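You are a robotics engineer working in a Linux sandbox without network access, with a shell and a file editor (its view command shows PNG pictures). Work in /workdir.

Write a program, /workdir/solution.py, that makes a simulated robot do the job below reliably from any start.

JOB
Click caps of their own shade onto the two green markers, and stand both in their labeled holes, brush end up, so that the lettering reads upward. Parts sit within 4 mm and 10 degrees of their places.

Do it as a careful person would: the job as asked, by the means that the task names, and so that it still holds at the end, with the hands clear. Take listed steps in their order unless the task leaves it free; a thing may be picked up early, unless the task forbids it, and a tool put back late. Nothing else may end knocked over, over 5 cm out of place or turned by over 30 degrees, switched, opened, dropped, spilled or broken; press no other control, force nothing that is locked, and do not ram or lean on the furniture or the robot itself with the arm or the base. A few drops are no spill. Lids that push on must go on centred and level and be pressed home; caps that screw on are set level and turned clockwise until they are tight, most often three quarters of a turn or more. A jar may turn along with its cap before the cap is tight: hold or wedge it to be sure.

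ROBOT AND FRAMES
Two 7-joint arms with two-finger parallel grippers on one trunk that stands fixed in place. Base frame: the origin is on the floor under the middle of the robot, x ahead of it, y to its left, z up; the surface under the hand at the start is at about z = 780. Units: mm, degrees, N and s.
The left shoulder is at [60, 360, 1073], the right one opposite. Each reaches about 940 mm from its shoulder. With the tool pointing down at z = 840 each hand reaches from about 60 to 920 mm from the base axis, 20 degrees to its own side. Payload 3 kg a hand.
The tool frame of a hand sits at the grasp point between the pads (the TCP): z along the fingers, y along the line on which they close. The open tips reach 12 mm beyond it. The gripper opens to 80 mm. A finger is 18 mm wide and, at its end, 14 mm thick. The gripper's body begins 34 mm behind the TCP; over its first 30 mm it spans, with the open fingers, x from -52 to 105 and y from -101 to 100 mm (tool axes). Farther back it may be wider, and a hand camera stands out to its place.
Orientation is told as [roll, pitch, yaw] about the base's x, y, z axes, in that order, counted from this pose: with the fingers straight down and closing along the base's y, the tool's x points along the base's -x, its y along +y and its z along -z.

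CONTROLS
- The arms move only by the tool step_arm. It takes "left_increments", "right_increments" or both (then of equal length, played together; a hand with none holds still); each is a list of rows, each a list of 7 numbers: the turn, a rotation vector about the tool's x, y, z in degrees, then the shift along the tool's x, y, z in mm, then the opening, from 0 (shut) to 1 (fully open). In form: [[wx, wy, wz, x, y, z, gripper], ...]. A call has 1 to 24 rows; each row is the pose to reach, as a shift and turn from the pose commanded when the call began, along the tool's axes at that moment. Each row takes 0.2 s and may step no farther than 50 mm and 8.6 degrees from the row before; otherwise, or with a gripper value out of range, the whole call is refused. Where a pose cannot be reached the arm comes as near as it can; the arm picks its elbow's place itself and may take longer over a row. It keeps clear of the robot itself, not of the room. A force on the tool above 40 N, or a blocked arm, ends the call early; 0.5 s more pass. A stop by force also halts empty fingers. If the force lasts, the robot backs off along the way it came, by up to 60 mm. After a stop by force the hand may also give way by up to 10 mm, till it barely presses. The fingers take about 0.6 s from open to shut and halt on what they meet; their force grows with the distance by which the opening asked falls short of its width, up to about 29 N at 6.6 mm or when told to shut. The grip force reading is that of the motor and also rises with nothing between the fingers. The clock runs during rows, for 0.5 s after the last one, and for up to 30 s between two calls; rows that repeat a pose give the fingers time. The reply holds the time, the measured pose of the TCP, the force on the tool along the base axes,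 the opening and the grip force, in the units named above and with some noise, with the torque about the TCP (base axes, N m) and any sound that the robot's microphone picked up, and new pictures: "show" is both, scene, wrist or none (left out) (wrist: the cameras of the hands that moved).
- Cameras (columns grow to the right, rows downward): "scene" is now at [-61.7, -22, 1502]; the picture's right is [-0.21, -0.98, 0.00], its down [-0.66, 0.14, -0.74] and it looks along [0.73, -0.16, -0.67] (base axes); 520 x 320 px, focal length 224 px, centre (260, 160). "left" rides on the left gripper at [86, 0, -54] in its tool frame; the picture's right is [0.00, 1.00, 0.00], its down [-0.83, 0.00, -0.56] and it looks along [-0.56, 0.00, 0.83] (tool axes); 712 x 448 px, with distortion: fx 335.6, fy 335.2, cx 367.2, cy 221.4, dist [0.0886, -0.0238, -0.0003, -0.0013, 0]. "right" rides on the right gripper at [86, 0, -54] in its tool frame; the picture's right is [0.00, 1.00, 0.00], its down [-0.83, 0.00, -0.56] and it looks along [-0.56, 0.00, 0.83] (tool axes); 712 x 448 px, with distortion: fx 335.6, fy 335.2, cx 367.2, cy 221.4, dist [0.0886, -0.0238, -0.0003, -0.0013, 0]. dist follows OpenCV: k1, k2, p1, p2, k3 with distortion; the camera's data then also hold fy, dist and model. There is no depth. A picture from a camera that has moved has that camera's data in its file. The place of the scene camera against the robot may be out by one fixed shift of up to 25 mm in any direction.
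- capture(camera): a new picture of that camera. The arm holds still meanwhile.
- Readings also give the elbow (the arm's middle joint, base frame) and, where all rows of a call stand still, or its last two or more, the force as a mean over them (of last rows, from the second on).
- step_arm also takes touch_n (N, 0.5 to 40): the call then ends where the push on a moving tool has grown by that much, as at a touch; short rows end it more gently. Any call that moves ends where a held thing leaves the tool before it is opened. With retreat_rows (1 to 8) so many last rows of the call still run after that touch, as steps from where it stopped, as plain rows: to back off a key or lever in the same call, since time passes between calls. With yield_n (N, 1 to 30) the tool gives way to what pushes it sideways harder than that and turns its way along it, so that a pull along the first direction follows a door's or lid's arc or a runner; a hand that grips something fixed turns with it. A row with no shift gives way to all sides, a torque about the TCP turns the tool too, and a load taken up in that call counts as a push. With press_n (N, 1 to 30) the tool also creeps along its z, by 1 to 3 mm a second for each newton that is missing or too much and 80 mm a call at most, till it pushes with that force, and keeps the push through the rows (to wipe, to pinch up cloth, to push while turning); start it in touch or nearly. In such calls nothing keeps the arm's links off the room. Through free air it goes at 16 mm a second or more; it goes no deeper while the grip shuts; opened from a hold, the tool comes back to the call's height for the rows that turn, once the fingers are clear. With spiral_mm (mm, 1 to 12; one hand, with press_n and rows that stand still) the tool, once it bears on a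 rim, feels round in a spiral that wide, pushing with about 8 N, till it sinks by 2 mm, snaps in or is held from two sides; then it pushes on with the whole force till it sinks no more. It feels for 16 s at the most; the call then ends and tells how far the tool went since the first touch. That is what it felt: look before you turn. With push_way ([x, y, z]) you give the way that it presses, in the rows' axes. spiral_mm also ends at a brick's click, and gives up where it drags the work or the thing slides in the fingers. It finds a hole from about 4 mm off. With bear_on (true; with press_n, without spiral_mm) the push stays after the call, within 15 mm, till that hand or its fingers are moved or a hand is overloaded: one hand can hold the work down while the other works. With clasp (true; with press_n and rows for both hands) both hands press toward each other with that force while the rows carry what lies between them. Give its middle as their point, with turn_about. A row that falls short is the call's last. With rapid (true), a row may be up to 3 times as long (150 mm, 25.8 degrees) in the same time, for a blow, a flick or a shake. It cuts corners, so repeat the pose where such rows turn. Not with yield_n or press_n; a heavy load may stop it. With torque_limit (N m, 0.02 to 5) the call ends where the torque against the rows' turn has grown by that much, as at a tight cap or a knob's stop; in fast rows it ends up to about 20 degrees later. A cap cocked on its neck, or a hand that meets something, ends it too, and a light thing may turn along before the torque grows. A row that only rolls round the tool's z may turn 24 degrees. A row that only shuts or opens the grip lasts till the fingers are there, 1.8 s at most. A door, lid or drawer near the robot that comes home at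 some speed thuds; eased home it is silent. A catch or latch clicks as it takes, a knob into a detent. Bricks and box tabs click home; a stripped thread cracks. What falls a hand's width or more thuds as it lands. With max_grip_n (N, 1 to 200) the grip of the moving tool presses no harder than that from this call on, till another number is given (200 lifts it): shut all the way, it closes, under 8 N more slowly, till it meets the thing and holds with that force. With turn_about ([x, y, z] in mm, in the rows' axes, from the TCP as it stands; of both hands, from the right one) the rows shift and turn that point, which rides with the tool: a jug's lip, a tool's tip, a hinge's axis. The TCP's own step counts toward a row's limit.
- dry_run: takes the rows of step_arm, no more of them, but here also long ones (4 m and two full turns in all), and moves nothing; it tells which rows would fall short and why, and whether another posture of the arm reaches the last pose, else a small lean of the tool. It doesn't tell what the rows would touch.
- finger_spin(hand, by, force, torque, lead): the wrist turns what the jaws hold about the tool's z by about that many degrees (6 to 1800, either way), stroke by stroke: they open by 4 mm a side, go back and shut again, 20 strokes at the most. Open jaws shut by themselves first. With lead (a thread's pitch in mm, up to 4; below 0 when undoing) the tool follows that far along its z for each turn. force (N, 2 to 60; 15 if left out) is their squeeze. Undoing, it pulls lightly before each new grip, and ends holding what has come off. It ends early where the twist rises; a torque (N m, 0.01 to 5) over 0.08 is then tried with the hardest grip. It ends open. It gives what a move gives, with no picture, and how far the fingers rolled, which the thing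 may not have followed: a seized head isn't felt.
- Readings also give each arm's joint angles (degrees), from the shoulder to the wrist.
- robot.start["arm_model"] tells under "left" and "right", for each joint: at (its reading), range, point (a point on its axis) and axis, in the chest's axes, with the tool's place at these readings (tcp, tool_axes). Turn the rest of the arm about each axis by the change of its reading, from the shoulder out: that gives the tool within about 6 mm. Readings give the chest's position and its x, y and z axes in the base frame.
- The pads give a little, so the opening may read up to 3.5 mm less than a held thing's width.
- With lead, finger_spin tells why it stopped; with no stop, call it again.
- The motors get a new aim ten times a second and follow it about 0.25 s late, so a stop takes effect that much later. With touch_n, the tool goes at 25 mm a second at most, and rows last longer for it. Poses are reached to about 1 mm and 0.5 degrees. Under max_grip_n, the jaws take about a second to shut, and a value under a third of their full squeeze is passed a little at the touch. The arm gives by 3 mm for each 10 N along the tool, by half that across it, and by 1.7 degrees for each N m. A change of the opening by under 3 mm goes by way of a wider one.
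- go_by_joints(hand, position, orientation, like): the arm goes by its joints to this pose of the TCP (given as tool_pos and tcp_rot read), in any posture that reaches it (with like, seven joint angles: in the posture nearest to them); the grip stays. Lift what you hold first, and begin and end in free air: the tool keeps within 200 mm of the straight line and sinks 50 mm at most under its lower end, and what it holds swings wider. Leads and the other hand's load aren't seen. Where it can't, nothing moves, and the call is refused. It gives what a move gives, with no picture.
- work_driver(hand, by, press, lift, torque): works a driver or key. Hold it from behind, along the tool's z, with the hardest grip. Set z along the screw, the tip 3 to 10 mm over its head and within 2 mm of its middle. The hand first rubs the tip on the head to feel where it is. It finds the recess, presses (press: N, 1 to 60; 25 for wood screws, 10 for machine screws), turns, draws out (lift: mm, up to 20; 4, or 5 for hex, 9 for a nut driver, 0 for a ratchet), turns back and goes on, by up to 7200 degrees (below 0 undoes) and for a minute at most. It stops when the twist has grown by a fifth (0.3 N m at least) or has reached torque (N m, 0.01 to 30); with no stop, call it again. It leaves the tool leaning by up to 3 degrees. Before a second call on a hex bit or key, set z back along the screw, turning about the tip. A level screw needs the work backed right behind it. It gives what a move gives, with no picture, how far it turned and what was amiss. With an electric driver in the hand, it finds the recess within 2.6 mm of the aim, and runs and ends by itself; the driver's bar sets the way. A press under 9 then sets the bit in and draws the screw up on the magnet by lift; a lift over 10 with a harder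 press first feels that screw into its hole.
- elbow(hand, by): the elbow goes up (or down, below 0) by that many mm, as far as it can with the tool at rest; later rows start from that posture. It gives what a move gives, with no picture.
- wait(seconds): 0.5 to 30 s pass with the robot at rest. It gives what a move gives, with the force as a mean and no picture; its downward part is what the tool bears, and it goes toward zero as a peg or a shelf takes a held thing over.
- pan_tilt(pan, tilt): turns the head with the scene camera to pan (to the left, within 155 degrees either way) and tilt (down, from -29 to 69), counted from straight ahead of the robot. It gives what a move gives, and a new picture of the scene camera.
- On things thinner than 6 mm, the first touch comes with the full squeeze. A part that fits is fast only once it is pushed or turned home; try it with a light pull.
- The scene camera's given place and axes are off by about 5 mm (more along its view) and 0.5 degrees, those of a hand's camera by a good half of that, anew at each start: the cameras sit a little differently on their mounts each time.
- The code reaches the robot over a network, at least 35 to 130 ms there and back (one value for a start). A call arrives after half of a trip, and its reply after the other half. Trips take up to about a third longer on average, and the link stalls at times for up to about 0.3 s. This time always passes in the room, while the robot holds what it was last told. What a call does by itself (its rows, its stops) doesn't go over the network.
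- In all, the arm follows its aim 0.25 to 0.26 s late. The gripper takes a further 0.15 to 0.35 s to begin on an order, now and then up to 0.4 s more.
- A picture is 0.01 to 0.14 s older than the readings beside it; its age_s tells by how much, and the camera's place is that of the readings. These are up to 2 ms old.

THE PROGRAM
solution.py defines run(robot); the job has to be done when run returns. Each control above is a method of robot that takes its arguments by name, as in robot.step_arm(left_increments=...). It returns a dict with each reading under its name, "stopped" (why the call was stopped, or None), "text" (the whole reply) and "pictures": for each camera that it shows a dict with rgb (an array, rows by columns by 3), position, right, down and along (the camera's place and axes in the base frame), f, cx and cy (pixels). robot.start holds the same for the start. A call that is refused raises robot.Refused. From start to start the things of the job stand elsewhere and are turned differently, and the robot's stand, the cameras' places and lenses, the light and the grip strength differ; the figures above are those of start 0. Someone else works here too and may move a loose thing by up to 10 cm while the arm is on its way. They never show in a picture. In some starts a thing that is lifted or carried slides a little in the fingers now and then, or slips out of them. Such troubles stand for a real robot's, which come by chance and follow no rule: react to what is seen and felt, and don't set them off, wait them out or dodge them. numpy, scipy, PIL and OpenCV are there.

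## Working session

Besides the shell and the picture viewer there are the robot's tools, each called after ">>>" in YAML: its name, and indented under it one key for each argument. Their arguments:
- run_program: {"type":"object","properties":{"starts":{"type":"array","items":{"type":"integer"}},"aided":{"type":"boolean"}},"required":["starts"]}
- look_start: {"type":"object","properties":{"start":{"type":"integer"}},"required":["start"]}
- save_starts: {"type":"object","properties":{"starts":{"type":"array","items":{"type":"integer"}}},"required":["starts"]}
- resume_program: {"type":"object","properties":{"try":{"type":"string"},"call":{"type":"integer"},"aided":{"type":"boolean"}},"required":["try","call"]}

Start 0 reads:
clock: 0.0
left_tool_pos: [602.6, 239.4, 1045.5]
left_tcp_rot: [0.0, 0.0, 0.0]
left_contact_force: [0.3, 0.0, -0.7]
left_torque: [-0.01, -0.01, 0.02]
left_grip_width: 80.1
left_grasp_force: 0.0
left_joint angles: [7.7, 2.9, 4.9, 118.9, -0.3, 58.2, 12.7]
left_elbow: [155.8, 337.6, 1382.8]
right_tool_pos: [552.1, -310.1, 1126.6]
right_tcp_rot: [0.0, 0.0, 0.0]
right_contact_force: [-0.3, -0.1, 0.0]
right_torque: [0.01, -0.01, 0.0]
right_grip_width: 80.3
right_grasp_force: 0.0
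right_joint angles: [0.7, -11.3, 4.7, 123.0, 1.0, 68.3, 5.0]
right_elbow: [76.1, -354.1, 1397.4]
chest position: [0.0, -0.1, 1072.8]
chest axes: [[1.0, 0.0, 0.0], [0.0, 1.0, 0.0], [0.0, 0.0, 1.0]]
head pan, tilt: [-12.1, 42.1]
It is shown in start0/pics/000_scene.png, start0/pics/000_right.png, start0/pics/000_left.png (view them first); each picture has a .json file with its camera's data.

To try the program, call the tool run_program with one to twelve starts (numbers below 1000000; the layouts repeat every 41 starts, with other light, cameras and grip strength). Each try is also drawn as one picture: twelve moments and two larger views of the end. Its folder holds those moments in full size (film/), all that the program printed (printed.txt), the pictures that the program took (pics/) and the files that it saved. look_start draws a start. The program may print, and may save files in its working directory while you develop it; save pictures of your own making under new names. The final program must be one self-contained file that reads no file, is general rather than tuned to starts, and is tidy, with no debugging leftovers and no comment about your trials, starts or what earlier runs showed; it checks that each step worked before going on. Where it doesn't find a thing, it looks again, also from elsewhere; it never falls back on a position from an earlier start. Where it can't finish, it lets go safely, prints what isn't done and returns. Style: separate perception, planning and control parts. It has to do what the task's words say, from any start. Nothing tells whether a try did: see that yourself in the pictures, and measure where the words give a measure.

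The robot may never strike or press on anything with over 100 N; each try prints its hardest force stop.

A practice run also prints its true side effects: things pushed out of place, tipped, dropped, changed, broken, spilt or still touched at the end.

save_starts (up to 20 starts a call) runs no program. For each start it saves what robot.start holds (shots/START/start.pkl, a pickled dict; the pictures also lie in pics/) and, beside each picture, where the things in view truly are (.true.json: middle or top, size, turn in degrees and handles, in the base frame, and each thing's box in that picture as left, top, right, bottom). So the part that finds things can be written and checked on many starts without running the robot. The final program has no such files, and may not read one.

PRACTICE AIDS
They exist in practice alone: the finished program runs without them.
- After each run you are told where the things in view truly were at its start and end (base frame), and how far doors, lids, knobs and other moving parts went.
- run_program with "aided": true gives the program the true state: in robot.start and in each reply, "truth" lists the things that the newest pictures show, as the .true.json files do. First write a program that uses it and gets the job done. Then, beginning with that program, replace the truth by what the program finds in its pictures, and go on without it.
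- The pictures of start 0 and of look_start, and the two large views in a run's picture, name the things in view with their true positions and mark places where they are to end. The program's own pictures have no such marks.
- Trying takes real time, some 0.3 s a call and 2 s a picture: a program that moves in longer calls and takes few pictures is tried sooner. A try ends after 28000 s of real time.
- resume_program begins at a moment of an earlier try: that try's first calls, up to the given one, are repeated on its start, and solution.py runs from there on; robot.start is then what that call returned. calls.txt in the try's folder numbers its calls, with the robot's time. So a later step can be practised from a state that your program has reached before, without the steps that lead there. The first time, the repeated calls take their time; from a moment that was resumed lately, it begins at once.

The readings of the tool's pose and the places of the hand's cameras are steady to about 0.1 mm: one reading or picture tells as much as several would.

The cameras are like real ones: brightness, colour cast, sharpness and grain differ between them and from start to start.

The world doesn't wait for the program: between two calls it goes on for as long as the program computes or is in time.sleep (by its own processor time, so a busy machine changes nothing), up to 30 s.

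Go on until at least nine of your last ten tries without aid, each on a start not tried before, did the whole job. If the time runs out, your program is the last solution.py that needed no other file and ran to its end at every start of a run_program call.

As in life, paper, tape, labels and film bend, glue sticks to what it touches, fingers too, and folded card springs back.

```bash
cd /workdir; ls -laR . | head -50; cat start0/pics/*.json; nproc; free -g; python3 -V
```

```text
.:
total 16
drwxr-xr-x  4 agent agent 4096 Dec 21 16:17 .
drwxr-xr-x 22 root  root  4096 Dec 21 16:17 ..
drwxr-xr-x  2 agent agent 4096 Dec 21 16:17 pics
drwxr-xr-x  3 agent agent 4096 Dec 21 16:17 start0

./pics:
total 8
drwxr-xr-x 2 agent agent 4096 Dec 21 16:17 .
drwxr-xr-x 4 agent agent 4096 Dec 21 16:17 ..

./start0:
total 12
drwxr-xr-x 3 agent agent 4096 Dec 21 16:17 .
drwxr-xr-x 4 agent agent 4096 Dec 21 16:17 ..
drwxr-xr-x 2 agent agent 4096 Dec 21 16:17 pics

./start0/pics:
total 1104
drwxr-xr-x 2 agent agent   4096 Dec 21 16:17 .
drwxr-xr-x 3 agent agent   4096 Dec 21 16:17 ..
-rw-r--r-- 1 agent agent    271 Jan  1  1970 000_left.json
-rw-r--r-- 1 agent agent 433459 Jan  1  1970 000_left.png
-rw-r--r-- 1 agent agent    272 Jan  1  1970 000_right.json
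-rw-r--r-- 1 agent agent 422185 Jan  1  1970 000_right.png
-rw-r--r-- 1 agent agent    196 Jan  1  1970 000_scene.json
-rw-r--r-- 1 agent agent 246304 Jan  1  1970 000_scene.png
{"position": [516.5, 240.1, 1099.0], "right": [0.0012, 1.0, -0.0], "down": [0.8273, -0.001, 0.5619], "along": [0.5619, -0.0007, -0.8273], "f": 335.6, "cx": 367.2, "cy": 221.4, "fy": 335.2, "dist": [0.0886, -0.0238, -0.0003, -0.0013, 0], "model": "radial", "age_s": 0.033}{"position": [465.2, -310.2, 1181.8], "right": [0.0014, 1.0, 0.0], "down": [0.8274, -0.0011, 0.5615], "along": [0.5615, -0.0007, -0.8274], "f": 335.6, "cx": 367.2, "cy": 221.4, "fy": 335.2, "dist": [0.0886, -0.0238, -0.0003, -0.0013, 0], "model": "radial", "age_s": 0.049}{"position": [-61.7, -22.0, 1502.0], "right": [-0.2102, -0.9777, 0.0], "down": [-0.6557, 0.141, -0.7418], "along": [0.7252, -0.1559, -0.6707], "f": 223.9, "cx": 260.0, "cy": 160.0, "age_s": 0.051}2
               total        used        free      shared  buff/cache   available
Mem:               3           0           3           0           0           3
Swap:              0           0           0
Python 3.13.15
```

View /workdir/start0/pics/000_scene.png

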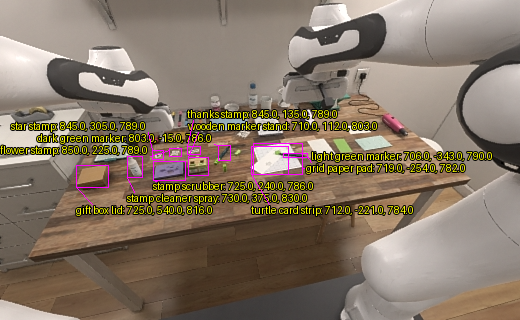

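View /workdir/start0/pics/000_right.png

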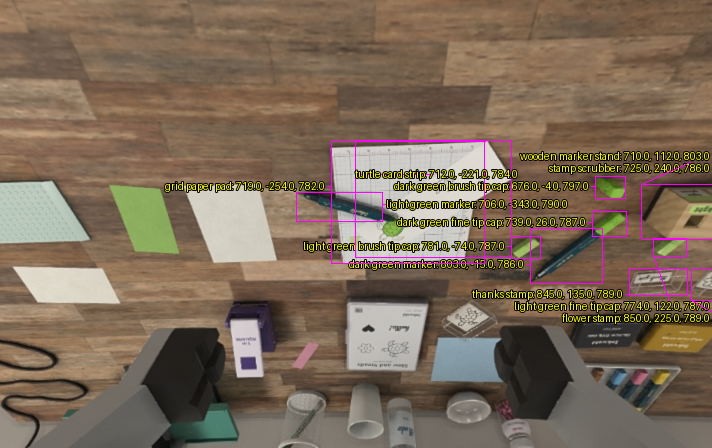

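View /workdir/start0/pics/000_left.png

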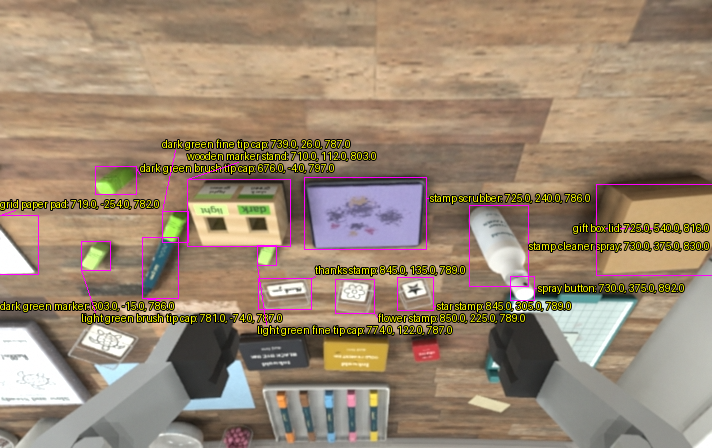

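>>> save_starts:
  starts: [0,1,2,3,4,5,6,7,8,9,10,11,12,13,14,15,16,17,18,19]

```text
shots/0: start.pkl, pics/000_scene.true.json, pics/000_right.true.json, pics/000_left.true.json
shots/1: start.pkl, pics/000_scene.true.json, pics/000_right.true.json, pics/000_left.true.json
shots/2: start.pkl, pics/000_scene.true.json, pics/000_right.true.json, pics/000_left.true.json
shots/3: start.pkl, pics/000_scene.true.json, pics/000_right.true.json, pics/000_left.true.json
shots/4: start.pkl, pics/000_scene.true.json, pics/000_right.true.json, pics/000_left.true.json
shots/5: start.pkl, pics/000_scene.true.json, pics/000_right.true.json, pics/000_left.true.json
shots/6: start.pkl, pics/000_scene.true.json, pics/000_right.true.json, pics/000_left.true.json
shots/7: start.pkl, pics/000_scene.true.json, pics/000_right.true.json, pics/000_left.true.json
shots/8: start.pkl, pics/000_scene.true.json, pics/000_right.true.json, pics/000_left.true.json
shots/9: start.pkl, pics/000_scene.true.json, pics/000_right.true.json, pics/000_left.true.json
shots/10: start.pkl, pics/000_scene.true.json, pics/000_right.true.json, pics/000_left.true.json
shots/11: start.pkl, pics/000_scene.true.json, pics/000_right.true.json, pics/000_left.true.json
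shots/12: start.pkl, pics/000_scene.true.json, pics/000_right.true.json, pics/000_left.true.json
shots/13: start.pkl, pics/000_scene.true.json, pics/000_right.true.json, pics/000_left.true.json
shots/14: start.pkl, pics/000_scene.true.json, pics/000_right.true.json, pics/000_left.true.json
shots/15: start.pkl, pics/000_scene.true.json, pics/000_right.true.json, pics/000_left.true.json
shots/16: start.pkl, pics/000_scene.true.json, pics/000_right.true.json, pics/000_left.true.json
shots/17: start.pkl, pics/000_scene.true.json, pics/000_right.true.json, pics/000_left.true.json
shots/18: start.pkl, pics/000_scene.true.json, pics/000_right.true.json, pics/000_left.true.json
shots/19: start.pkl, pics/000_scene.true.json, pics/000_right.true.json, pics/000_left.true.json
```

>>> look_start:
  start: 1

```text
clock: 0.0
left_tool_pos: [471.6, 316.7, 1066.9]
left_tcp_rot: [0.0, 0.0, 0.0]
left_contact_force: [0.0, 0.1, 0.7]
left_torque: [0.01, 0.05, 0.07]
left_grip_width: 80.2
left_grasp_force: 0.1
left_joint angles: [2.9, -23.0, 2.9, 143.2, 1.3, 59.8, 4.9]
left_elbow: [11.1, 359.0, 1393.7]
right_tool_pos: [654.7, -213.4, 1071.8]
right_tcp_rot: [0.0, 0.0, 0.0]
right_contact_force: [0.4, 0.1, -0.1]
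right_torque: [-0.03, -0.02, 0.03]
right_grip_width: 80.1
right_grasp_force: 0.0
right_joint angles: [9.6, 11.1, 4.6, 104.0, -1.0, 64.9, 14.5]
right_elbow: [200.1, -328.9, 1363.8]
chest position: [-0.1, 0.1, 1073.1]
chest axes: [[1.0, -0.0002, 0.0], [0.0002, 1.0, 0.0], [0.0, 0.0, 1.0]]
head pan, tilt: [4.4, 44.7]
pictures: runs/002_start1/pics/000_scene.png, runs/002_start1/pics/000_right.png, runs/002_start1/pics/000_left.png
```

```bash
cd /workdir; ls shots/0 shots/0/pics; cat shots/0/pics/000_left.true.json; echo; python3 -c "
import pickle
s=pickle.load(open('shots/0/start.pkl','rb'))
for k,v in s.items():
    if k=='pictures':
        for c,p in v.items(): print(c,{a:(b.shape if hasattr(b,'shape') else b) for a,b in p.items()})
    else: print(k,repr(v))
"; pip list 2>/dev/null
```

```text
shots/0:
pics
start.pkl

shots/0/pics:
000_left.json
000_left.png
000_left.true.json
000_right.json
000_right.png
000_right.true.json
000_scene.json
000_scene.png
000_scene.true.json
{"time_s": 0.0, "things": [{"name": "light green marker", "centre": [706.0, -343.0, 790.0], "size": [13.0, 13.0, 118.0], "yaw": 162.0, "tilt": 90, "foot_top_z": [783.0, 797.0]}, {"name": "dark green marker", "centre": [803.0, -15.0, 786.0], "size": [13.0, 13.0, 118.0], "yaw": -123.0, "tilt": 90, "foot_top_z": [780.0, 793.0], "box": [142, 237, 178, 298]}, {"name": "light green brush tip cap", "centre": [781.0, -74.0, 787.0], "size": [14.0, 13.0, 35.0], "yaw": 50.0, "tilt": 90, "foot_top_z": [780.0, 793.0], "box": [81, 241, 110, 270]}, {"name": "light green fine tip cap", "centre": [774.0, 122.0, 787.0], "size": [14.0, 13.0, 35.0], "yaw": 66.0, "tilt": 90, "foot_top_z": [780.0, 793.0], "box": [257, 245, 276, 265]}, {"name": "dark green brush tip cap", "centre": [676.0, -4.0, 797.0], "size": [14.0, 13.0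, 35.0], "yaw": -87.0, "tilt": 0, "foot_top_z": [780.0, 815.0], "box": [95, 166, 136, 194]}, {"name": "spray button", "centre": [730.0, 375.0, 892.0], "moves": "slides", "axis": [0.0, 0.0, -1.0], "now": -0.0, "shut_open": [0.0, 6.0], "box": [510, 276, 534, 300]}, {"name": "stamp scrubber", "centre": [725.0, 240.0, 786.0], "size": [130.0, 90.0, 12.0], "yaw": -88.0, "tilt": 0, "foot_top_z": [780.0, 792.0], "box": [304, 177, 426, 249]}, {"name": "stamp cleaner spray", "centre": [730.0, 375.0, 830.0], "size": [34.0, 34.0, 100.0], "yaw": -90.0, "tilt": 0, "foot_top_z": [780.0, 880.0], "box": [469, 205, 528, 286]}, {"name": "wooden marker stand", "centre": [710.0, 112.0, 803.0], "size": [80.0, 52.0, 46.0], "yaw": -90.0, "tilt": 0, "foot_top_z": [780.0, 826.0], "box": [187, 179, 290, 246]}, {"name": "flower stamp", "centre": [850.0, 225.0, 789.0], "size": [45.0, 45.0, 19.0], "yaw": -100.0, "tilt": 0, "foot_top_z": [780.0, 799.0], "box": [335, 279, 374, 313]}, {"name": "star stamp", "centre": [845.0, 305.0, 789.0], "size": [38.0, 38.0, 19.0], "yaw": -70.0, "tilt": 0, "foot_top_z": [780.0, 799.0], "box": [397, 277, 433, 310]}, {"name": "dark green fine tip cap", "centre": [739.0, 26.0, 787.0], "size": [14.0, 13.0, 35.0], "yaw": 57.0, "tilt": 90, "foot_top_z": [780.0, 794.0], "box": [162, 211, 188, 242]}, {"name": "thanks stamp", "centre": [845.0, 135.0, 789.0], "size": [60.0, 35.0, 19.0], "yaw": -82.0, "tilt": 0, "foot_top_z": [780.0, 799.0], "box": [258, 278, 311, 309]}, {"name": "grid paper pad", "centre": [719.0, -254.0, 782.0], "size": [188.0, 189.0, 4.0], "yaw": -88.0, "tilt": 0, "foot_top_z": [780.0, 784.0], "box": [-8, 215, 38, 274]}, {"name": "turtle card strip", "centre": [712.0, -221.0, 784.0], "corners": [[803.0, -281.0, 784.0], [671.0, -119.0, 784.0], [620.0, -161.0,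 784.0], [752.0, -323.0, 784.0]], "top_z": 784.0}, {"name": "gift box lid", "centre": [725.0, 540.0, 816.0], "size": [93.0, 93.0, 16.0], "yaw": -84.0, "tilt": 0, "foot_top_z": [808.0, 824.0], "box": [596, 184, 739, 275]}]}
stopped None
text 'clock: 0.0\nleft_tool_pos: [602.6, 239.4, 1045.5]\nleft_tcp_rot: [0.0, 0.0, 0.0]\nleft_contact_force: [0.3, 0.0, -0.7]\nleft_torque: [-0.01, -0.01, 0.02]\nleft_grip_width: 80.1\nleft_grasp_force: 0.0\nleft_joint angles: [7.7, 2.9, 4.9, 118.9, -0.3, 58.2, 12.7]\nleft_elbow: [155.8, 337.6, 1382.8]\nright_tool_pos: [552.1, -310.1, 1126.6]\nright_tcp_rot: [0.0, 0.0, 0.0]\nright_contact_force: [-0.3, -0.1, 0.0]\nright_torque: [0.01, -0.01, 0.0]\nright_grip_width: 80.3\nright_grasp_force: 0.0\nright_joint angles: [0.7, -11.3, 4.7, 123.0, 1.0, 68.3, 5.0]\nright_elbow: [76.1, -354.1, 1397.4]\nchest position: [0.0, -0.1, 1072.8]\nchest axes: [[1.0, 0.0, 0.0], [0.0, 1.0, 0.0], [0.0, 0.0, 1.0]]\nhead pan, tilt: [-12.1, 42.1]'
clock 0.0
left_tool_pos [602.6, 239.4, 1045.5]
left_tcp_rot [0.0, 0.0, 0.0]
left_contact_force [0.3, 0.0, -0.7]
left_torque [-0.01, -0.01, 0.02]
left_grip_width 80.1
left_grasp_force 0.0
left_joint angles [7.7, 2.9, 4.9, 118.9, -0.3, 58.2, 12.7]
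left_elbow [155.8, 337.6, 1382.8]
right_tool_pos [552.1, -310.1, 1126.6]
right_tcp_rot [0.0, 0.0, 0.0]
right_contact_force [-0.3, -0.1, 0.0]
right_torque [0.01, -0.01, 0.0]
right_grip_width 80.3
right_grasp_force 0.0
right_joint angles [0.7, -11.3, 4.7, 123.0, 1.0, 68.3, 5.0]
right_elbow [76.1, -354.1, 1397.4]
chest position [0.0, -0.1, 1072.8]
chest axes [[1.0, 0.0, 0.0], [0.0, 1.0, 0.0], [0.0, 0.0, 1.0]]
head pan, tilt [-12.1, 42.1]
scene {'position': (3,), 'right': (3,), 'down': (3,), 'along': (3,), 'f': 223.9, 'cx': 260.0, 'cy': 160.0, 'age_s': 0.051, 'rgb': (320, 520, 3)}
right {'position': (3,), 'right': (3,), 'down': (3,), 'along': (3,), 'f': 335.6, 'cx': 367.2, 'cy': 221.4, 'fy': 335.2, 'dist': (5,), 'model': 'radial', 'age_s': 0.049, 'rgb': (448, 712, 3)}
left {'position': (3,), 'right': (3,), 'down': (3,), 'along': (3,), 'f': 335.6, 'cx': 367.2, 'cy': 221.4, 'fy': 335.2, 'dist': (5,), 'model': 'radial', 'age_s': 0.033, 'rgb': (448, 712, 3)}
arm_model {'left': {'at': [7.7, 2.86, 4.89, 118.94, -0.29, 58.21, 12.74], 'range': [[-164.0, 164.0], [-99.0, 99.0], [-164.0, 164.0], [6.0, 174.0], [-164.0, 164.0], [-33.0, 179.0], [-209.0, 119.0]], 'point': [[60.0, 360.0, 0.0], [60.0, 360.0, 0.0], [75.6, 357.9, 315.6], [156.0, 339.9, 311.5], [516.9, 258.7, 179.4], [516.9, 258.7, 179.4], [602.7, 239.3, 72.4]], 'axis': [[0.0, 0.0, -1.0], [0.1341, 0.991, 0.0], [-0.0494, 0.0067, -0.9988], [0.218, 0.976, -0.0042], [-0.8291, 0.1875, 0.5267], [0.2206, 0.9754, 0.0], [-0.0001, 0.0, 1.0]], 'slides': [False, False, False, False, False, False, False], 'tcp': [602.7, 239.3, -27.6], 'tool_axes': [[-1.0, 0.0, -0.0001], [0.0, 1.0, 0.0], [0.0001, 0.0, -1.0]]}, 'right': {'at': [0.72, -11.31, 4.72, 122.97, 1.0, 68.3, 4.98], 'range': [[-164.0, 164.0], [-99.0, 99.0], [-164.0, 164.0], [6.0, 174.0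], [-164.0, 164.0], [-33.0, 179.0], [-209.0, 119.0]], 'point': [[60.0, -360.0, 0.0], [60.0, -360.0, 0.0], [-1.9, -360.8, 309.9], [78.6, -353.0, 326.0], [464.3, -318.0, 260.6], [464.3, -318.0, 260.6], [552.0, -310.3, 153.6]], 'axis': [[0.0, 0.0, 1.0], [-0.0125, 0.9999, 0.0], [-0.196, -0.0025, 0.9806], [-0.0931, 0.9955, -0.0161], [0.9256, 0.0806, -0.3698], [-0.0867, 0.9962, 0.0], [0.0, 0.0, -1.0]], 'slides': [False, False, False, False, False, False, False], 'tcp': [552.0, -310.3, 53.6], 'tool_axes': [[-1.0, 0.0, 0.0], [0.0, 1.0, 0.0], [0.0, 0.0, -1.0]]}}
```

>>> save_starts:
  starts: [20,21,22,23,24,25,26,27,28,29,30,31,32,33,34,35,36,37,38,39]

```text
shots/20: start.pkl, pics/000_scene.true.json, pics/000_right.true.json, pics/000_left.true.json
shots/21: start.pkl, pics/000_scene.true.json, pics/000_right.true.json, pics/000_left.true.json
shots/22: start.pkl, pics/000_scene.true.json, pics/000_right.true.json, pics/000_left.true.json
shots/23: start.pkl, pics/000_scene.true.json, pics/000_right.true.json, pics/000_left.true.json
shots/24: start.pkl, pics/000_scene.true.json, pics/000_right.true.json, pics/000_left.true.json
shots/25: start.pkl, pics/000_scene.true.json, pics/000_right.true.json, pics/000_left.true.json
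shots/26: start.pkl, pics/000_scene.true.json, pics/000_right.true.json, pics/000_left.true.json
shots/27: start.pkl, pics/000_scene.true.json, pics/000_right.true.json, pics/000_left.true.json
shots/28: start.pkl, pics/000_scene.true.json, pics/000_right.true.json, pics/000_left.true.json
shots/29: start.pkl, pics/000_scene.true.json, pics/000_right.true.json, pics/000_left.true.json
shots/30: start.pkl, pics/000_scene.true.json, pics/000_right.true.json, pics/000_left.true.json
shots/31: start.pkl, pics/000_scene.true.json, pics/000_right.true.json, pics/000_left.true.json
shots/32: start.pkl, pics/000_scene.true.json, pics/000_right.true.json, pics/000_left.true.json
shots/33: start.pkl, pics/000_scene.true.json, pics/000_right.true.json, pics/000_left.true.json
shots/34: start.pkl, pics/000_scene.true.json, pics/000_right.true.json, pics/000_left.true.json
shots/35: start.pkl, pics/000_scene.true.json, pics/000_right.true.json, pics/000_left.true.json
shots/36: start.pkl, pics/000_scene.true.json, pics/000_right.true.json, pics/000_left.true.json
shots/37: start.pkl, pics/000_scene.true.json, pics/000_right.true.json, pics/000_left.true.json
shots/38: start.pkl, pics/000_scene.true.json, pics/000_right.true.json, pics/000_left.true.json
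shots/39: start.pkl, pics/000_scene.true.json, pics/000_right.true.json, pics/000_left.true.json
```

View /workdir/runs/002_start1/pics/000_right.png

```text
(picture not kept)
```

View /workdir/runs/002_start1/pics/000_left.png

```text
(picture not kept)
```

```bash
cd /workdir; cat > tab.py <<'E'
import json,pickle,numpy as np
names=['light green marker','dark green marker','light green brush tip cap','light green fine tip cap','dark green brush tip cap','dark green fine tip cap']
allnames=set()
for s in range(40):
    T={}
    for c in ['scene','left','right']:
        for t in json.load(open(f'shots/{s}/pics/000_{c}.true.json'))['things']: T[t['name']]=t
    allnames|=set(T)
    st=T.get('wooden marker stand')
    c=np.array(st['centre'])
    S=pickle.load(open(f'shots/{s}/start.pkl','rb'))
    print(s,'stand',c.astype(int),int(st['yaw']),end=' | ')
    for n in names:
        t=T.get(n)
        if t is None: print('   none   ',end=' | ');continue
        d=np.array(t['centre'])-c
        print('%4d %4d %3d y%4d t%3d'%(d[0],d[1],t['centre'][2]-st['foot_top_z'][0],t['yaw'],t['tilt']),end=' | ')
    print()
print(allnames)
E
python3 tab.py; pip list 2>/dev/null; python3 -c "import cv2,scipy,numpy;print(cv2.__version__,scipy.__version__,numpy.__version__)"
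```

```text
0 stand [710 112 803] -90 |   -4 -455  10 y 162 t 90 |   93 -127   6 y-123 t 90 |   71 -186   7 y  50 t 90 |   64   10   7 y  66 t 90 |  -34 -116  17 y -87 t  0 |   29  -86   7 y  57 t 90 | 
1 stand [560 262 803] -90 |   26 -466  10 y 166 t 90 |  103 -121   6 y-123 t 90 |   80 -192   7 y  54 t 90 |  189  -88   7 y  57 t 90 |  -24 -110  17 y -87 t  0 |   38  -80   7 y  57 t 90 | 
2 stand [660 112 803] -90 |    0 -454  10 y 145 t 90 |  142  -83   6 y-113 t 90 |  150 -218   7 y  33 t 90 |   22 -136   7 y  72 t 90 |   15  -94  17 y -77 t  0 |   71  -53   7 y  67 t 90 | 
3 stand [560 212 803] -90 |  -42 -441  10 y 140 t 90 |  108 -123   6 y-124 t 90 |  130 -221   7 y  28 t 90 |  179  -84   7 y  39 t 90 |  -19 -109  17 y -88 t  0 |   44  -80   7 y  56 t 90 | 
4 stand [510 162 803] -90 |  -24 -462  10 y 152 t 90 |  114 -131   6 y-124 t 90 |   95 -209   7 y  40 t 90 |  151  -73   7 y  58 t 90 |  -13 -118  17 y -88 t  0 |    none    | 
5 stand [560 112 803] -90 |   66 -408  10 y 157 t 90 |  101 -125   6 y-127 t 90 |  163 -145   7 y  45 t 90 |  160  -65   7 y  84 t 90 |  -25 -104  17 y -92 t  0 |   40  -79   7 y  53 t 90 | 
6 stand [510 212 803] -90 |   -7 -426  10 y 143 t 90 |  106 -121   6 y-122 t 90 |  152 -196   7 y  31 t 90 |   29 -165   7 y  79 t 90 |  -22 -112  17 y -86 t  0 |   41  -81   7 y  58 t 90 | 
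7 stand [560 212 803] -90 |   20 -435  10 y 153 t 90 |  111 -134   6 y-126 t 90 |  138 -181   7 y  41 t 90 |  182  -84   7 y  28 t 90 |  -15 -117  17 y -90 t  0 |   49  -90   7 y  54 t 90 | 
8 stand [610 212 803] -90 |   22 -443  10 y 174 t 90 |  114 -124   6 y-129 t 90 |   39 -164   7 y  62 t 90 |  185 -104   7 y  66 t 90 |  -11  -99  17 y -93 t  0 |   54  -75   7 y  51 t 90 | 
9 stand [510 262 803] -90 |  -23 -445  10 y 174 t 90 |  111 -134   6 y-126 t 90 |   -5 -165   7 y  62 t 90 |   62  -23   7 y  87 t 90 |  -15 -117  17 y -90 t  0 |    none    | 
10 stand [660 262 803] -90 |  -13 -466  10 y 175 t 90 |  141  -88   6 y-113 t 90 |   -1 -187   7 y  63 t 90 |  159  -62   7 y  84 t 90 |   14  -99  17 y -77 t  0 |    none    | 
11 stand [560 162 803] -90 |   65 -441  10 y 164 t 90 |  111 -134   6 y-126 t 90 |  132 -169   7 y  52 t 90 |  104  -75   7 y  27 t 90 |  -15 -117  17 y -90 t  0 |   49  -90   7 y  54 t 90 | 
12 stand [610 262 803] -90 |   23 -470  10 y 177 t 90 |  100 -121   6 y-123 t 90 |   24 -190   7 y  65 t 90 |  139 -168   7 y  90 t 90 |  -27 -108  17 y -88 t  0 |   36  -78   7 y  57 t 90 | 
13 stand [560 112 803] -90 |    4 -416  10 y 141 t 90 |   91 -128   6 y-129 t 90 |  169 -190   7 y  29 t 90 |  155  -99   7 y  64 t 90 |  -34 -104  17 y -93 t  0 |   31  -80   7 y  51 t 90 | 
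14 stand [610 312 803] -90 |  -17 -464  10 y 148 t 90 |  106 -130   6 y-125 t 90 |  121 -220   7 y  36 t 90 |  147  -62   7 y  37 t 90 |  -21 -114  17 y -89 t  0 |   43  -86   7 y  55 t 90 | 
15 stand [610 212 803] -90 |   23 -431  10 y 173 t 90 |  119 -127   6 y-126 t 90 |   46 -152   7 y  61 t 90 |  144  -87   7 y  46 t 90 |   -7 -107  17 y -91 t  0 |   58  -81   7 y  54 t 90 | 
16 stand [610 162 803] -90 |  -36 -404  10 y 142 t 90 |   97 -108   6 y-113 t 90 |  128 -177   7 y  30 t 90 |  156  -55   7 y  69 t 90 |  -30 -118  17 y -78 t  0 |   26  -78   7 y  67 t 90 | 
17 stand [660 212 803] -90 |  -36 -416  10 y 139 t 90 |  127 -127   6 y-126 t 90 |  140 -199   7 y  27 t 90 |  143  -77   7 y  43 t 90 |    1 -109  17 y -91 t  0 |    none    | 
18 stand [510 162 803] -90 |   23 -466  10 y 166 t 90 |   93 -112   6 y-120 t 90 |   78 -192   7 y  54 t 90 |  172  -99   7 y  46 t 90 |  -34 -108  17 y -84 t  0 |   27  -74   7 y  60 t 90 | 
19 stand [660 112 803] -90 |  -30 -436  10 y 154 t 90 |  111 -134   6 y-126 t 90 |   82 -180   7 y  42 t 90 |   73  -36   7 y  67 t 90 |  -15 -117  17 y -90 t  0 |   49  -90   7 y  54 t 90 | 
20 stand [610 212 803] -90 |   19 -444  10 y 148 t 90 |   99 -128   6 y-120 t 90 |  159 -201   7 y  35 t 90 |   92  -42   7 y  77 t 90 |  -29 -124  17 y -84 t  0 |   32  -91   7 y  60 t 90 | 
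21 stand [660 212 803] -90 |  -25 -412  10 y 145 t 90 |  118 -127   6 y-120 t 90 |  128 -177   7 y  32 t 90 |  135  -87   7 y  43 t 90 |  -10 -122  17 y -84 t  0 |   51  -89   7 y  60 t 90 | 
22 stand [660 312 803] -90 |   56 -464  10 y 171 t 90 |  101 -122   6 y-121 t 90 |   89 -186   7 y  59 t 90 |  160 -105   7 y  45 t 90 |  -26 -114  17 y -86 t  0 |   36  -82   7 y  59 t 90 | 
23 stand [610 312 803] -90 |  -40 -404  10 y 141 t 90 |  111 -134   6 y-126 t 90 |  128 -180   7 y  29 t 90 |  117  -61   7 y  83 t 90 |  -15 -117  17 y -90 t  0 |   49  -90   7 y  54 t 90 | 
24 stand [610 212 803] -90 |  -37 -468  10 y 163 t 90 |  105 -128   6 y-112 t 90 |   34 -197   7 y  51 t 90 |  146  -53   7 y  53 t 90 |  -22 -141  17 y -76 t  0 |   34 -100   7 y  68 t 90 | 
25 stand [710 312 803] -90 |   33 -435  10 y 177 t 90 |  121 -125   6 y-127 t 90 |   35 -156   7 y  65 t 90 |  163 -118   7 y  48 t 90 |   -5 -104  17 y -92 t  0 |   60  -79   7 y  53 t 90 | 
26 stand [510 162 803] -90 |   13 -460  10 y 150 t 90 |  130 -136   6 y-122 t 90 |  144 -212   7 y  37 t 90 |  147  -87   7 y  46 t 90 |    2 -126  17 y -87 t  0 |   65  -95   7 y  58 t 90 | 
27 stand [560 312 803] -90 |   38 -457  10 y 172 t 90 |  100 -128   6 y-123 t 90 |   67 -179   7 y  60 t 90 |  123 -175   7 y  53 t 90 |  -27 -116  17 y -88 t  0 |   36  -86   7 y  57 t 90 | 
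28 stand [560 212 803] -90 |   26 -455  10 y 168 t 90 |  112 -134   6 y-126 t 90 |   71 -179   7 y  56 t 90 |  161  -60   7 y  33 t 90 |  -15 -117  17 y -90 t  0 |   49  -90   7 y  54 t 90 | 
29 stand [510 112 803] -90 |   32 -449  10 y 155 t 90 |   94 -129   6 y-119 t 90 |  138 -190   7 y  43 t 90 |  141  -69   7 y  77 t 90 |  -33 -127  17 y -83 t  0 |   27  -92   7 y  61 t 90 | 
30 stand [610 262 803] -90 |   -4 -352  10 y 136 t 90 |  112 -134   6 y-126 t 90 |  181 -142   7 y  24 t 90 |  157  -58   7 y  33 t 90 |  -15 -117  17 y -90 t  0 |   49  -90   7 y  54 t 90 | 
31 stand [660 112 803] -90 |   24 -450  10 y 171 t 90 |  111 -134   6 y-126 t 90 |   56 -172   7 y  59 t 90 |  178  -45   7 y  67 t 90 |  -15 -117  17 y -90 t  0 |   49  -90   7 y  54 t 90 | 
32 stand [560 212 803] -90 |   12 -430  10 y 171 t 90 |  112 -134   6 y-126 t 90 |   46 -152   7 y  58 t 90 |  161  -79   7 y  69 t 90 |  -15 -117  17 y -90 t  0 |   49  -90   7 y  54 t 90 | 
33 stand [510 262 803] -90 |   39 -444  10 y 157 t 90 |  136 -127   6 y-121 t 90 |  137 -181   7 y  45 t 90 |  185 -110   7 y  77 t 90 |    9 -121  17 y -85 t  0 |   71  -88   7 y  59 t 90 | 
34 stand [560 212 803] -90 |    6 -383  10 y 144 t 90 |  111 -134   6 y-126 t 90 |  160 -149   7 y  32 t 90 |   92  -43   7 y  89 t 90 |  -15 -117  17 y -90 t  0 |   49  -90   7 y  54 t 90 | 
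35 stand [610 112 803] -90 |   -7 -462  10 y 150 t 90 |  114 -127   6 y-129 t 90 |  123 -214   7 y  38 t 90 |  143  -57   7 y  94 t 90 |  -11 -102  17 y -94 t  0 |   55  -78   7 y  51 t 90 | 
36 stand [660 162 803] -90 |  -17 -450  10 y 159 t 90 |  100 -134   6 y-120 t 90 |   71 -185   7 y  47 t 90 |  142  -65   7 y  79 t 90 |  -27 -129  17 y -85 t  0 |   34  -96   7 y  60 t 90 | 
37 stand [660 162 803] -90 |   48 -434  10 y 161 t 90 |   95 -117   6 y-121 t 90 |  127 -166   7 y  49 t 90 |   19 -136   7 y  52 t 90 |  -32 -111  17 y -85 t  0 |   29  -78   7 y  59 t 90 | 
38 stand [560 262 803] -90 |   66 -408  10 y 157 t 90 |  119 -127   6 y-127 t 90 |  163 -145   7 y  45 t 90 |  157  -53   7 y  86 t 90 |   -7 -107  17 y -92 t  0 |   58  -81   7 y  53 t 90 | 
39 stand [610 262 803] -90 |   17 -452  10 y 149 t 90 |  107 -121   6 y-129 t 90 |  152 -206   7 y  37 t 90 |  132  -53   7 y  38 t 90 |  -18  -96  17 y -94 t  0 |   48  -73   7 y  51 t 90 | 
{'square punch', 'wooden marker stand', 'light green brush tip cap', 'gold ink pad', 'pink card offcut', 'green card strip', 'turtle stamp case lid', 'stamp scrubber', 'light green fine tip cap', 'stamp cleaner spray', 'spray button', 'grid paper pad', 'black ink pad lid', 'dark green marker', 'flower stamp', 'dark green fine tip cap', 'square punch ram', 'square punch lever', 'light green marker', 'dark green brush tip cap', 'turtle card strip', 'white card panel', 'gold ink pad lid', 'turtle stamp', 'black ink pad', 'star stamp', 'gift box lid', 'turtle stamp case', 'thanks stamp'}
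4.12.0 1.16.1 2.3.5
```

```bash
cd /workdir; mkdir -p v; cat > crop.py <<'E'
import sys,cv2
f=sys.argv[1]; x0,y0,x1,y1=map(int,sys.argv[2:6]); k=float(sys.argv[6]) if len(sys.argv)>6 else 4
im=cv2.imread(f)[y0:y1,x0:x1]
cv2.imwrite(sys.argv[7] if len(sys.argv)>7 else 'v/c.png',cv2.resize(im,None,fx=k,fy=k,interpolation=cv2.INTER_CUBIC))
E
python3 crop.py shots/0/pics/000_left.png 60 150 330 320 4 v/a.png; python3 crop.py shots/0/pics/000_scene.png 100 110 360 210 5 v/b.png;python3 crop.py shots/1/pics/000_right.png 300 0 712 200 3 v/c.png
```

```text
(no output)
```

View /workdir/v/a.png

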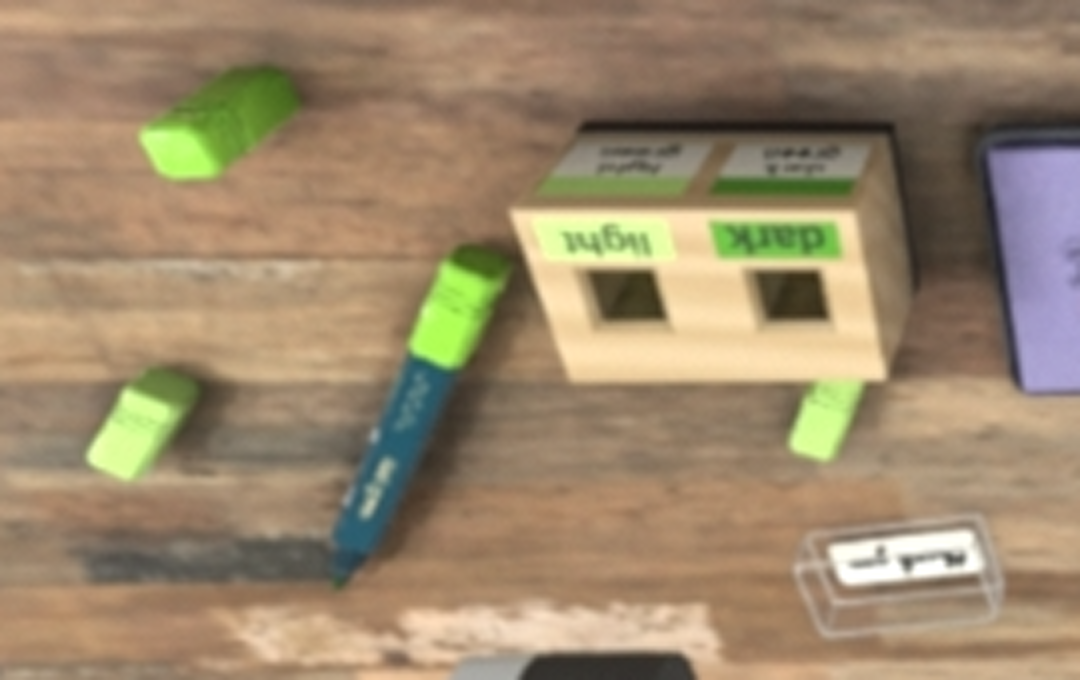

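View /workdir/v/b.png

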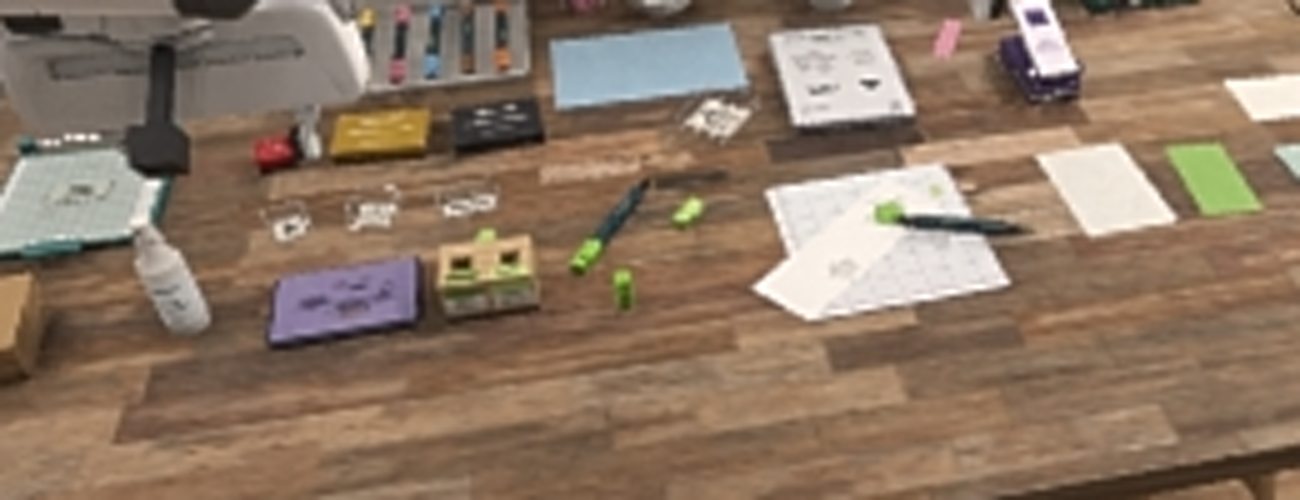

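View /workdir/v/c.png

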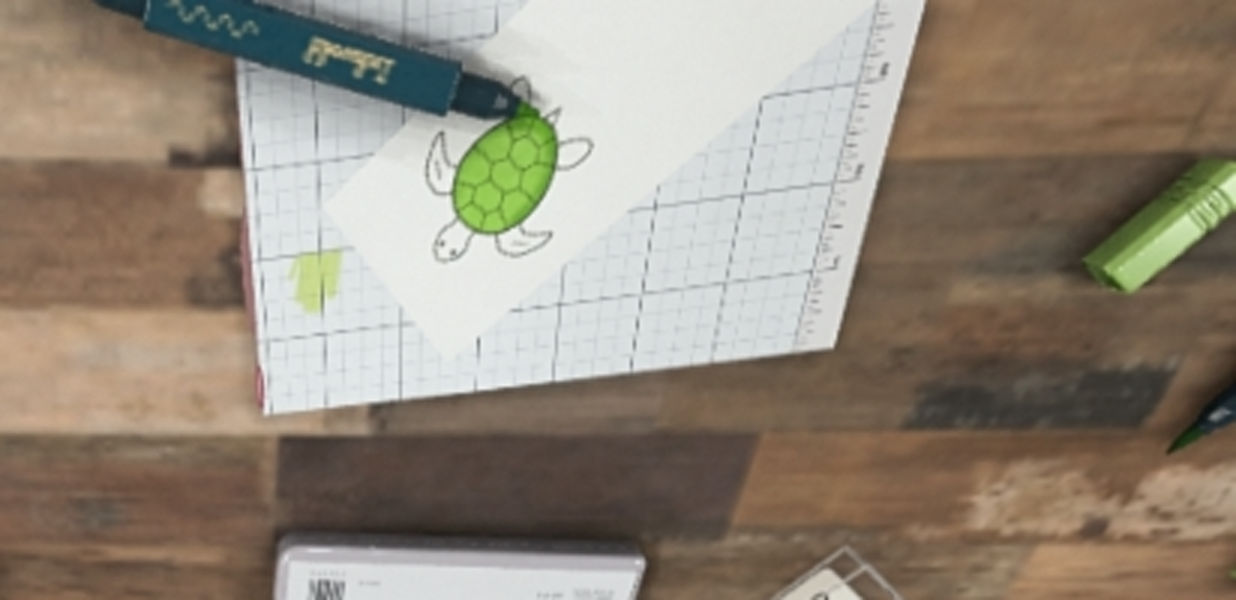

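```bash
cd /workdir; mkdir -p dev; cat > dev/base.py <<'E'
import numpy as np, cv2, pickle, json
from scipy.spatial.transform import Rotation as Rot
R0=np.diag([-1.,1,-1])
def rpy2R(r): return Rot.from_euler('xyz',r,degrees=True).as_matrix()@R0
def R2rpy(R): return Rot.from_matrix(R@R0.T).as_euler('xyz',degrees=True)
def rv(v): return Rot.from_rotvec(np.radians(np.array(v,float))).as_matrix()
def unit(v): v=np.array(v,float); return v/np.linalg.norm(v)
CAM=np.array([86.,0,-54])
class Rig:
    def __init__(s,robot):
        s.r=robot; s.st=dict(robot.start); s.grip={h:(1.0 if s.st[h+'_grip_width']>70 else 0.0) for h in('left','right')}; s.n=0
    def pose(s,h): return np.array(s.st[h+'_tool_pos'],float), rpy2R(s.st[h+'_tcp_rot'])
    def take(s,rep):
        s.st.update(rep); return rep
    def rows(s,h,p,R,grip=None,v=45,w=8,n=None):
        p0,Ra=s.pose(h)
        d=Ra.T@(np.array(p)-p0); r=np.degrees(Rot.from_matrix(Ra.T@R).as_rotvec())
        if n is None: n=int(max(1,np.ceil(np.linalg.norm(d)/v),np.ceil(np.linalg.norm(r)/w)))
        if grip is not None: s.grip[h]=grip
        return [[*map(float,r*k/n),*map(float,d*k/n),s.grip[h]] for k in range(1,n+1)]
    def go(s,h,p,R=None,grip=None,v=45,w=8,**kw):
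        if R is None: R=s.pose(h)[1]
        while True:
            rows=s.rows(h,p,R,grip,v,w)
            rep=s.take(s.r.step_arm(**{h+'_increments':rows[:24]},**kw))
            if rep['stopped']: print('STOP',h,rep['stopped'])
            if len(rows)<=24 or rep['stopped']: return rep
    def hold(s,h,grip,n=3,**kw):
        s.grip[h]=grip
        return s.take(s.r.step_arm(**{h+'_increments':[[0,0,0,0,0,0,grip]]*n},**kw))
    def snap(s,cam,tag=''):
        rep=s.take(s.r.capture(camera=cam)); pic=rep['pictures'][cam]
        s.n+=1
        pickle.dump(dict(pic=pic,st={k:v for k,v in s.st.items() if k!='pictures'}),open(f'snap_{s.n:02d}_{cam}_{tag}.pkl','wb'))
        return pic
    def truth(s):
        t=s.st['truth']
        return {x['name']:x for x in (t['things'] if isinstance(t,dict) else t)}
    def view(s,h,target,dist,yaw=0,pitch=34):
        R=rpy2R([0,pitch,yaw]); along=R@unit([-0.56,0,0.83])
        return np.array(target)-dist*along-R@CAM,R
E
cat > dev/e1.py <<'E'
def run(robot):
    g=Rig(robot); T=g.truth(); print(T.keys())
    C=lambda n:np.array(T[n]['centre'])
    st=C('wooden marker stand')
    for tag,tg,d,yaw,pitch in [('stand',st+[0,0,23],130,0,34),('dark',C('dark green marker')*.75+.25*C('dark green fine tip cap'),130,-30,34),
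         ('dbc',C('dark green brush tip cap'),130,0,0),('lbc',C('light green brush tip cap'),125,-30,34),('lfc',C('light green fine tip cap'),125,-30,34),
         ('lbc2',C('light green brush tip cap'),135,50,-10),('lfc2',C('light green fine tip cap'),135,50,-10)]:
        p,R=g.view('left',tg,d,yaw,pitch)
        q,_=g.pose('left')
        g.go('left',[q[0],q[1],max(q[2],900)])
        g.go('left',[p[0],p[1],900],R)
        rep=g.go('left',p,R); print(tag,p,rep['left_tool_pos'],rep['left_tcp_rot'],rep['left_joint angles'])
        if tag=='stand': print(rep['text']); print(rep.keys())
        g.snap('left',tag)
    q,_=g.pose('left'); g.go('left',[q[0],q[1],950]); g.go('left',[500,350,1000],R0)
    p,R=g.view('right',C('light green marker'),125,0,34)
    g.go('right',[p[0],p[1],900],R); g.go('right',p,R); g.snap('right','light')
    print(g.st['text']); print(g.st['truth'])
E
cat dev/base.py dev/e1.py > solution.py
```

```text
(no output)
```

>>> run_program:
  starts: [1]
  aided: true

```text
start 1: the program ran to its end; ended at 34 s after 33 calls; force stops 0; side effects: none; picture: runs/004_start1/film.png
truly, at the start (base frame, mm): light green marker middle [586.0, -204.0, 790.0], turned 166.0 degrees; dark green marker middle [663.0, 141.0, 786.0], turned -123.0 degrees; light green brush tip cap middle [640.0, 70.0, 787.0], turned 54.0 degrees; light green fine tip cap middle [749.0, 174.0, 787.0], turned 57.0 degrees; dark green brush tip cap middle [536.0, 152.0, 797.0], turned -87.0 degrees; wooden marker stand middle [560.0, 262.0, 803.0], turned -90.0 degrees; spray button middle [580.0, 525.0, 892.0], slid to -0.0 (shut 0.0, open 6.0); stamp scrubber middle [575.0, 390.0, 786.0], turned -88.0 degrees; grid paper pad middle [592.0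, -114.0, 782.0], turned -83.0 degrees; square punch lever middle [804.0, -350.0, 833.0], turned to -0.0 degrees (shut 0.0, open 20.0); turtle card strip middle [582.0, -82.0, 784.0]; white card panel middle [598.0, -345.0, 780.0]; dark green fine tip cap middle [598.0, 182.0, 787.0], turned 57.0 degrees; stamp cleaner spray middle [580.0, 525.0, 830.0], turned -90.0 degrees; turtle stamp case lid middle [839.0, -129.0, 794.0], turned to -0.0 degrees (shut 0.0, open 178.0); square punch middle [805.0, -350.0, 803.0], turned -90.0 degrees
truly, at the end (base frame, mm): light green marker middle [586.0, -204.0, 790.0], turned 166.0 degrees; dark green marker middle [663.0, 141.0, 786.0], turned -123.0 degrees; light green fine tip cap middle [749.0, 174.0, 787.0], turned 57.0 degrees; grid paper pad middle [592.0, -114.0, 782.0], turned -83.0 degrees; turtle card strip middle [582.0, -82.0, 784.0]; white card panel middle [598.0, -345.0, 780.0]; wooden marker stand middle [560.0, 262.0, 803.0], turned -90.0 degrees; turtle stamp case lid middle [839.0, -129.0, 794.0], turned to -0.0 degrees (shut 0.0, open 178.0); square punch lever middle [804.0, -350.0, 833.0], turned to -0.0 degrees (shut 0.0, open 20.0); stamp scrubber middle [575.0, 390.0, 786.0], turned -88.0 degrees; square punch middle [805.0, -350.0, 803.0], turned -90.0 degrees; stamp cleaner spray middle [580.0, 525.0, 830.0], turned -90.0 degrees; green card strip middle [590.0, -460.0, 780.0]; turtle stamp middle [794.0, 21.0, 789.0], turned -40.0 degrees; dark green fine tip cap middle [598.0, 182.0, 787.0], turned 57.0 degrees; flower stamp middle [700.0, 375.0, 789.0], turned -100.0 degrees
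truly, parts that move: spray button slides from 0 (shut) to 6 (open) mm: -0 at the start, -0 to -0 on the way, -0 at the end; square punch lever turns from 0 (shut) to 20 (open) degrees: -0 at the start, -0 to -0 on the way, -0 at the end; turtle stamp case lid turns from 0 (shut) to 178 (open) degrees: -0 at the start, -0 to -0 on the way, -0 at the end
, 797.0]}, {'name': 'dark green marker', 'centre': [663.0, 141.0, 786.0], 'size': [13.0, 13.0, 118.0], 'yaw': -123.0, 'tilt': 90, 'foot_top_z': [780.0, 793.0]}, {'name': 'light green fine tip cap', 'centre': [749.0, 174.0, 787.0], 'size': [14.0, 13.0, 35.0], 'yaw': 57.0, 'tilt': 90, 'foot_top_z': [780.0, 793.0]}, {'name': 'grid paper pad', 'centre': [592.0, -114.0, 782.0], 'size': [188.0, 189.0, 4.0], 'yaw': -83.0, 'tilt': 0, 'foot_top_z': [780.0, 784.0]}, {'name': 'turtle card strip', 'centre': [582.0, -82.0, 784.0], 'corners': [[678.0, -135.0, 784.0], [534.0, 16.0, 784.0], [486.0, -29.0, 784.0], [631.0, -181.0, 784.0]], 'top_z': 784.0}, {'name': 'white card panel', 'centre': [598.0, -345.0, 780.0], 'corners': [[666.0, -390.0, 780.0], [663.0, -295.0, 780.0], [530.0, -300.0, 780.0], [533.0, -395.0, 780.0]], 'top_z': 780.0}, {'name': 'wooden marker stand', 'centre': [560.0, 262.0, 803.0], 'size': [80.0, 52.0, 46.0], 'yaw': -90.0, 'tilt': 0, 'foot_top_z': [780.0, 826.0]}, {'name': 'turtle stamp case lid', 'centre': [839.0, -129.0, 794.0], 'handles': [[837.0, -194.0, 789.0]], 'moves': 'turns', 'axis': [-1.0, 0.04, 0.0], 'pivot': [842.0, -57.0, 787.0], 'now': -0.0, 'shut_open': [0.0, 178.0]}, {'name': 'square punch lever', 'centre': [804.0, -350.0, 833.0], 'moves': 'turns', 'axis': [0.0, 1.0, 0.0], 'pivot': [758.0, -350.0, 820.0], 'now': -0.0, 'shut_open': [0.0, 20.0]}, {'name': 'stamp scrubber', 'centre': [575.0, 390.0, 786.0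], 'size': [130.0, 90.0, 12.0], 'yaw': -88.0, 'tilt': 0, 'foot_top_z': [780.0, 792.0]}, {'name': 'square punch', 'centre': [805.0, -350.0, 803.0], 'size': [56.0, 110.0, 46.0], 'yaw': -90.0, 'tilt': 0, 'foot_top_z': [780.0, 826.0]}, {'name': 'stamp cleaner spray', 'centre': [580.0, 525.0, 830.0], 'size': [34.0, 34.0, 100.0], 'yaw': -90.0, 'tilt': 0, 'foot_top_z': [780.0, 880.0]}, {'name': 'green card strip', 'centre': [590.0, -460.0, 780.0], 'corners': [[647.0, -435.0, 780.0], [538.0, -425.0, 780.0], [532.0, -485.0, 780.0], [642.0, -495.0, 780.0]], 'top_z': 780.0}, {'name': 'turtle stamp', 'centre': [794.0, 21.0, 789.0], 'size': [72.0, 62.0, 19.0], 'yaw': -40.0, 'tilt': 0, 'foot_top_z': [780.0, 799.0]}, {'name': 'dark green fine tip cap', 'centre': [598.0, 182.0, 787.0], 'size': [14.0, 13.0, 35.0], 'yaw': 57.0, 'tilt': 90, 'foot_top_z': [780.0, 794.0]}, {'name': 'pink card offcut', 'centre': [905.0, -275.0, 780.0], 'corners': [[947.0, -286.0, 780.0], [872.0, -246.0, 780.0], [863.0, -264.0, 780.0], [938.0, -304.0, 780.0]], 'top_z': 780.0}]
```

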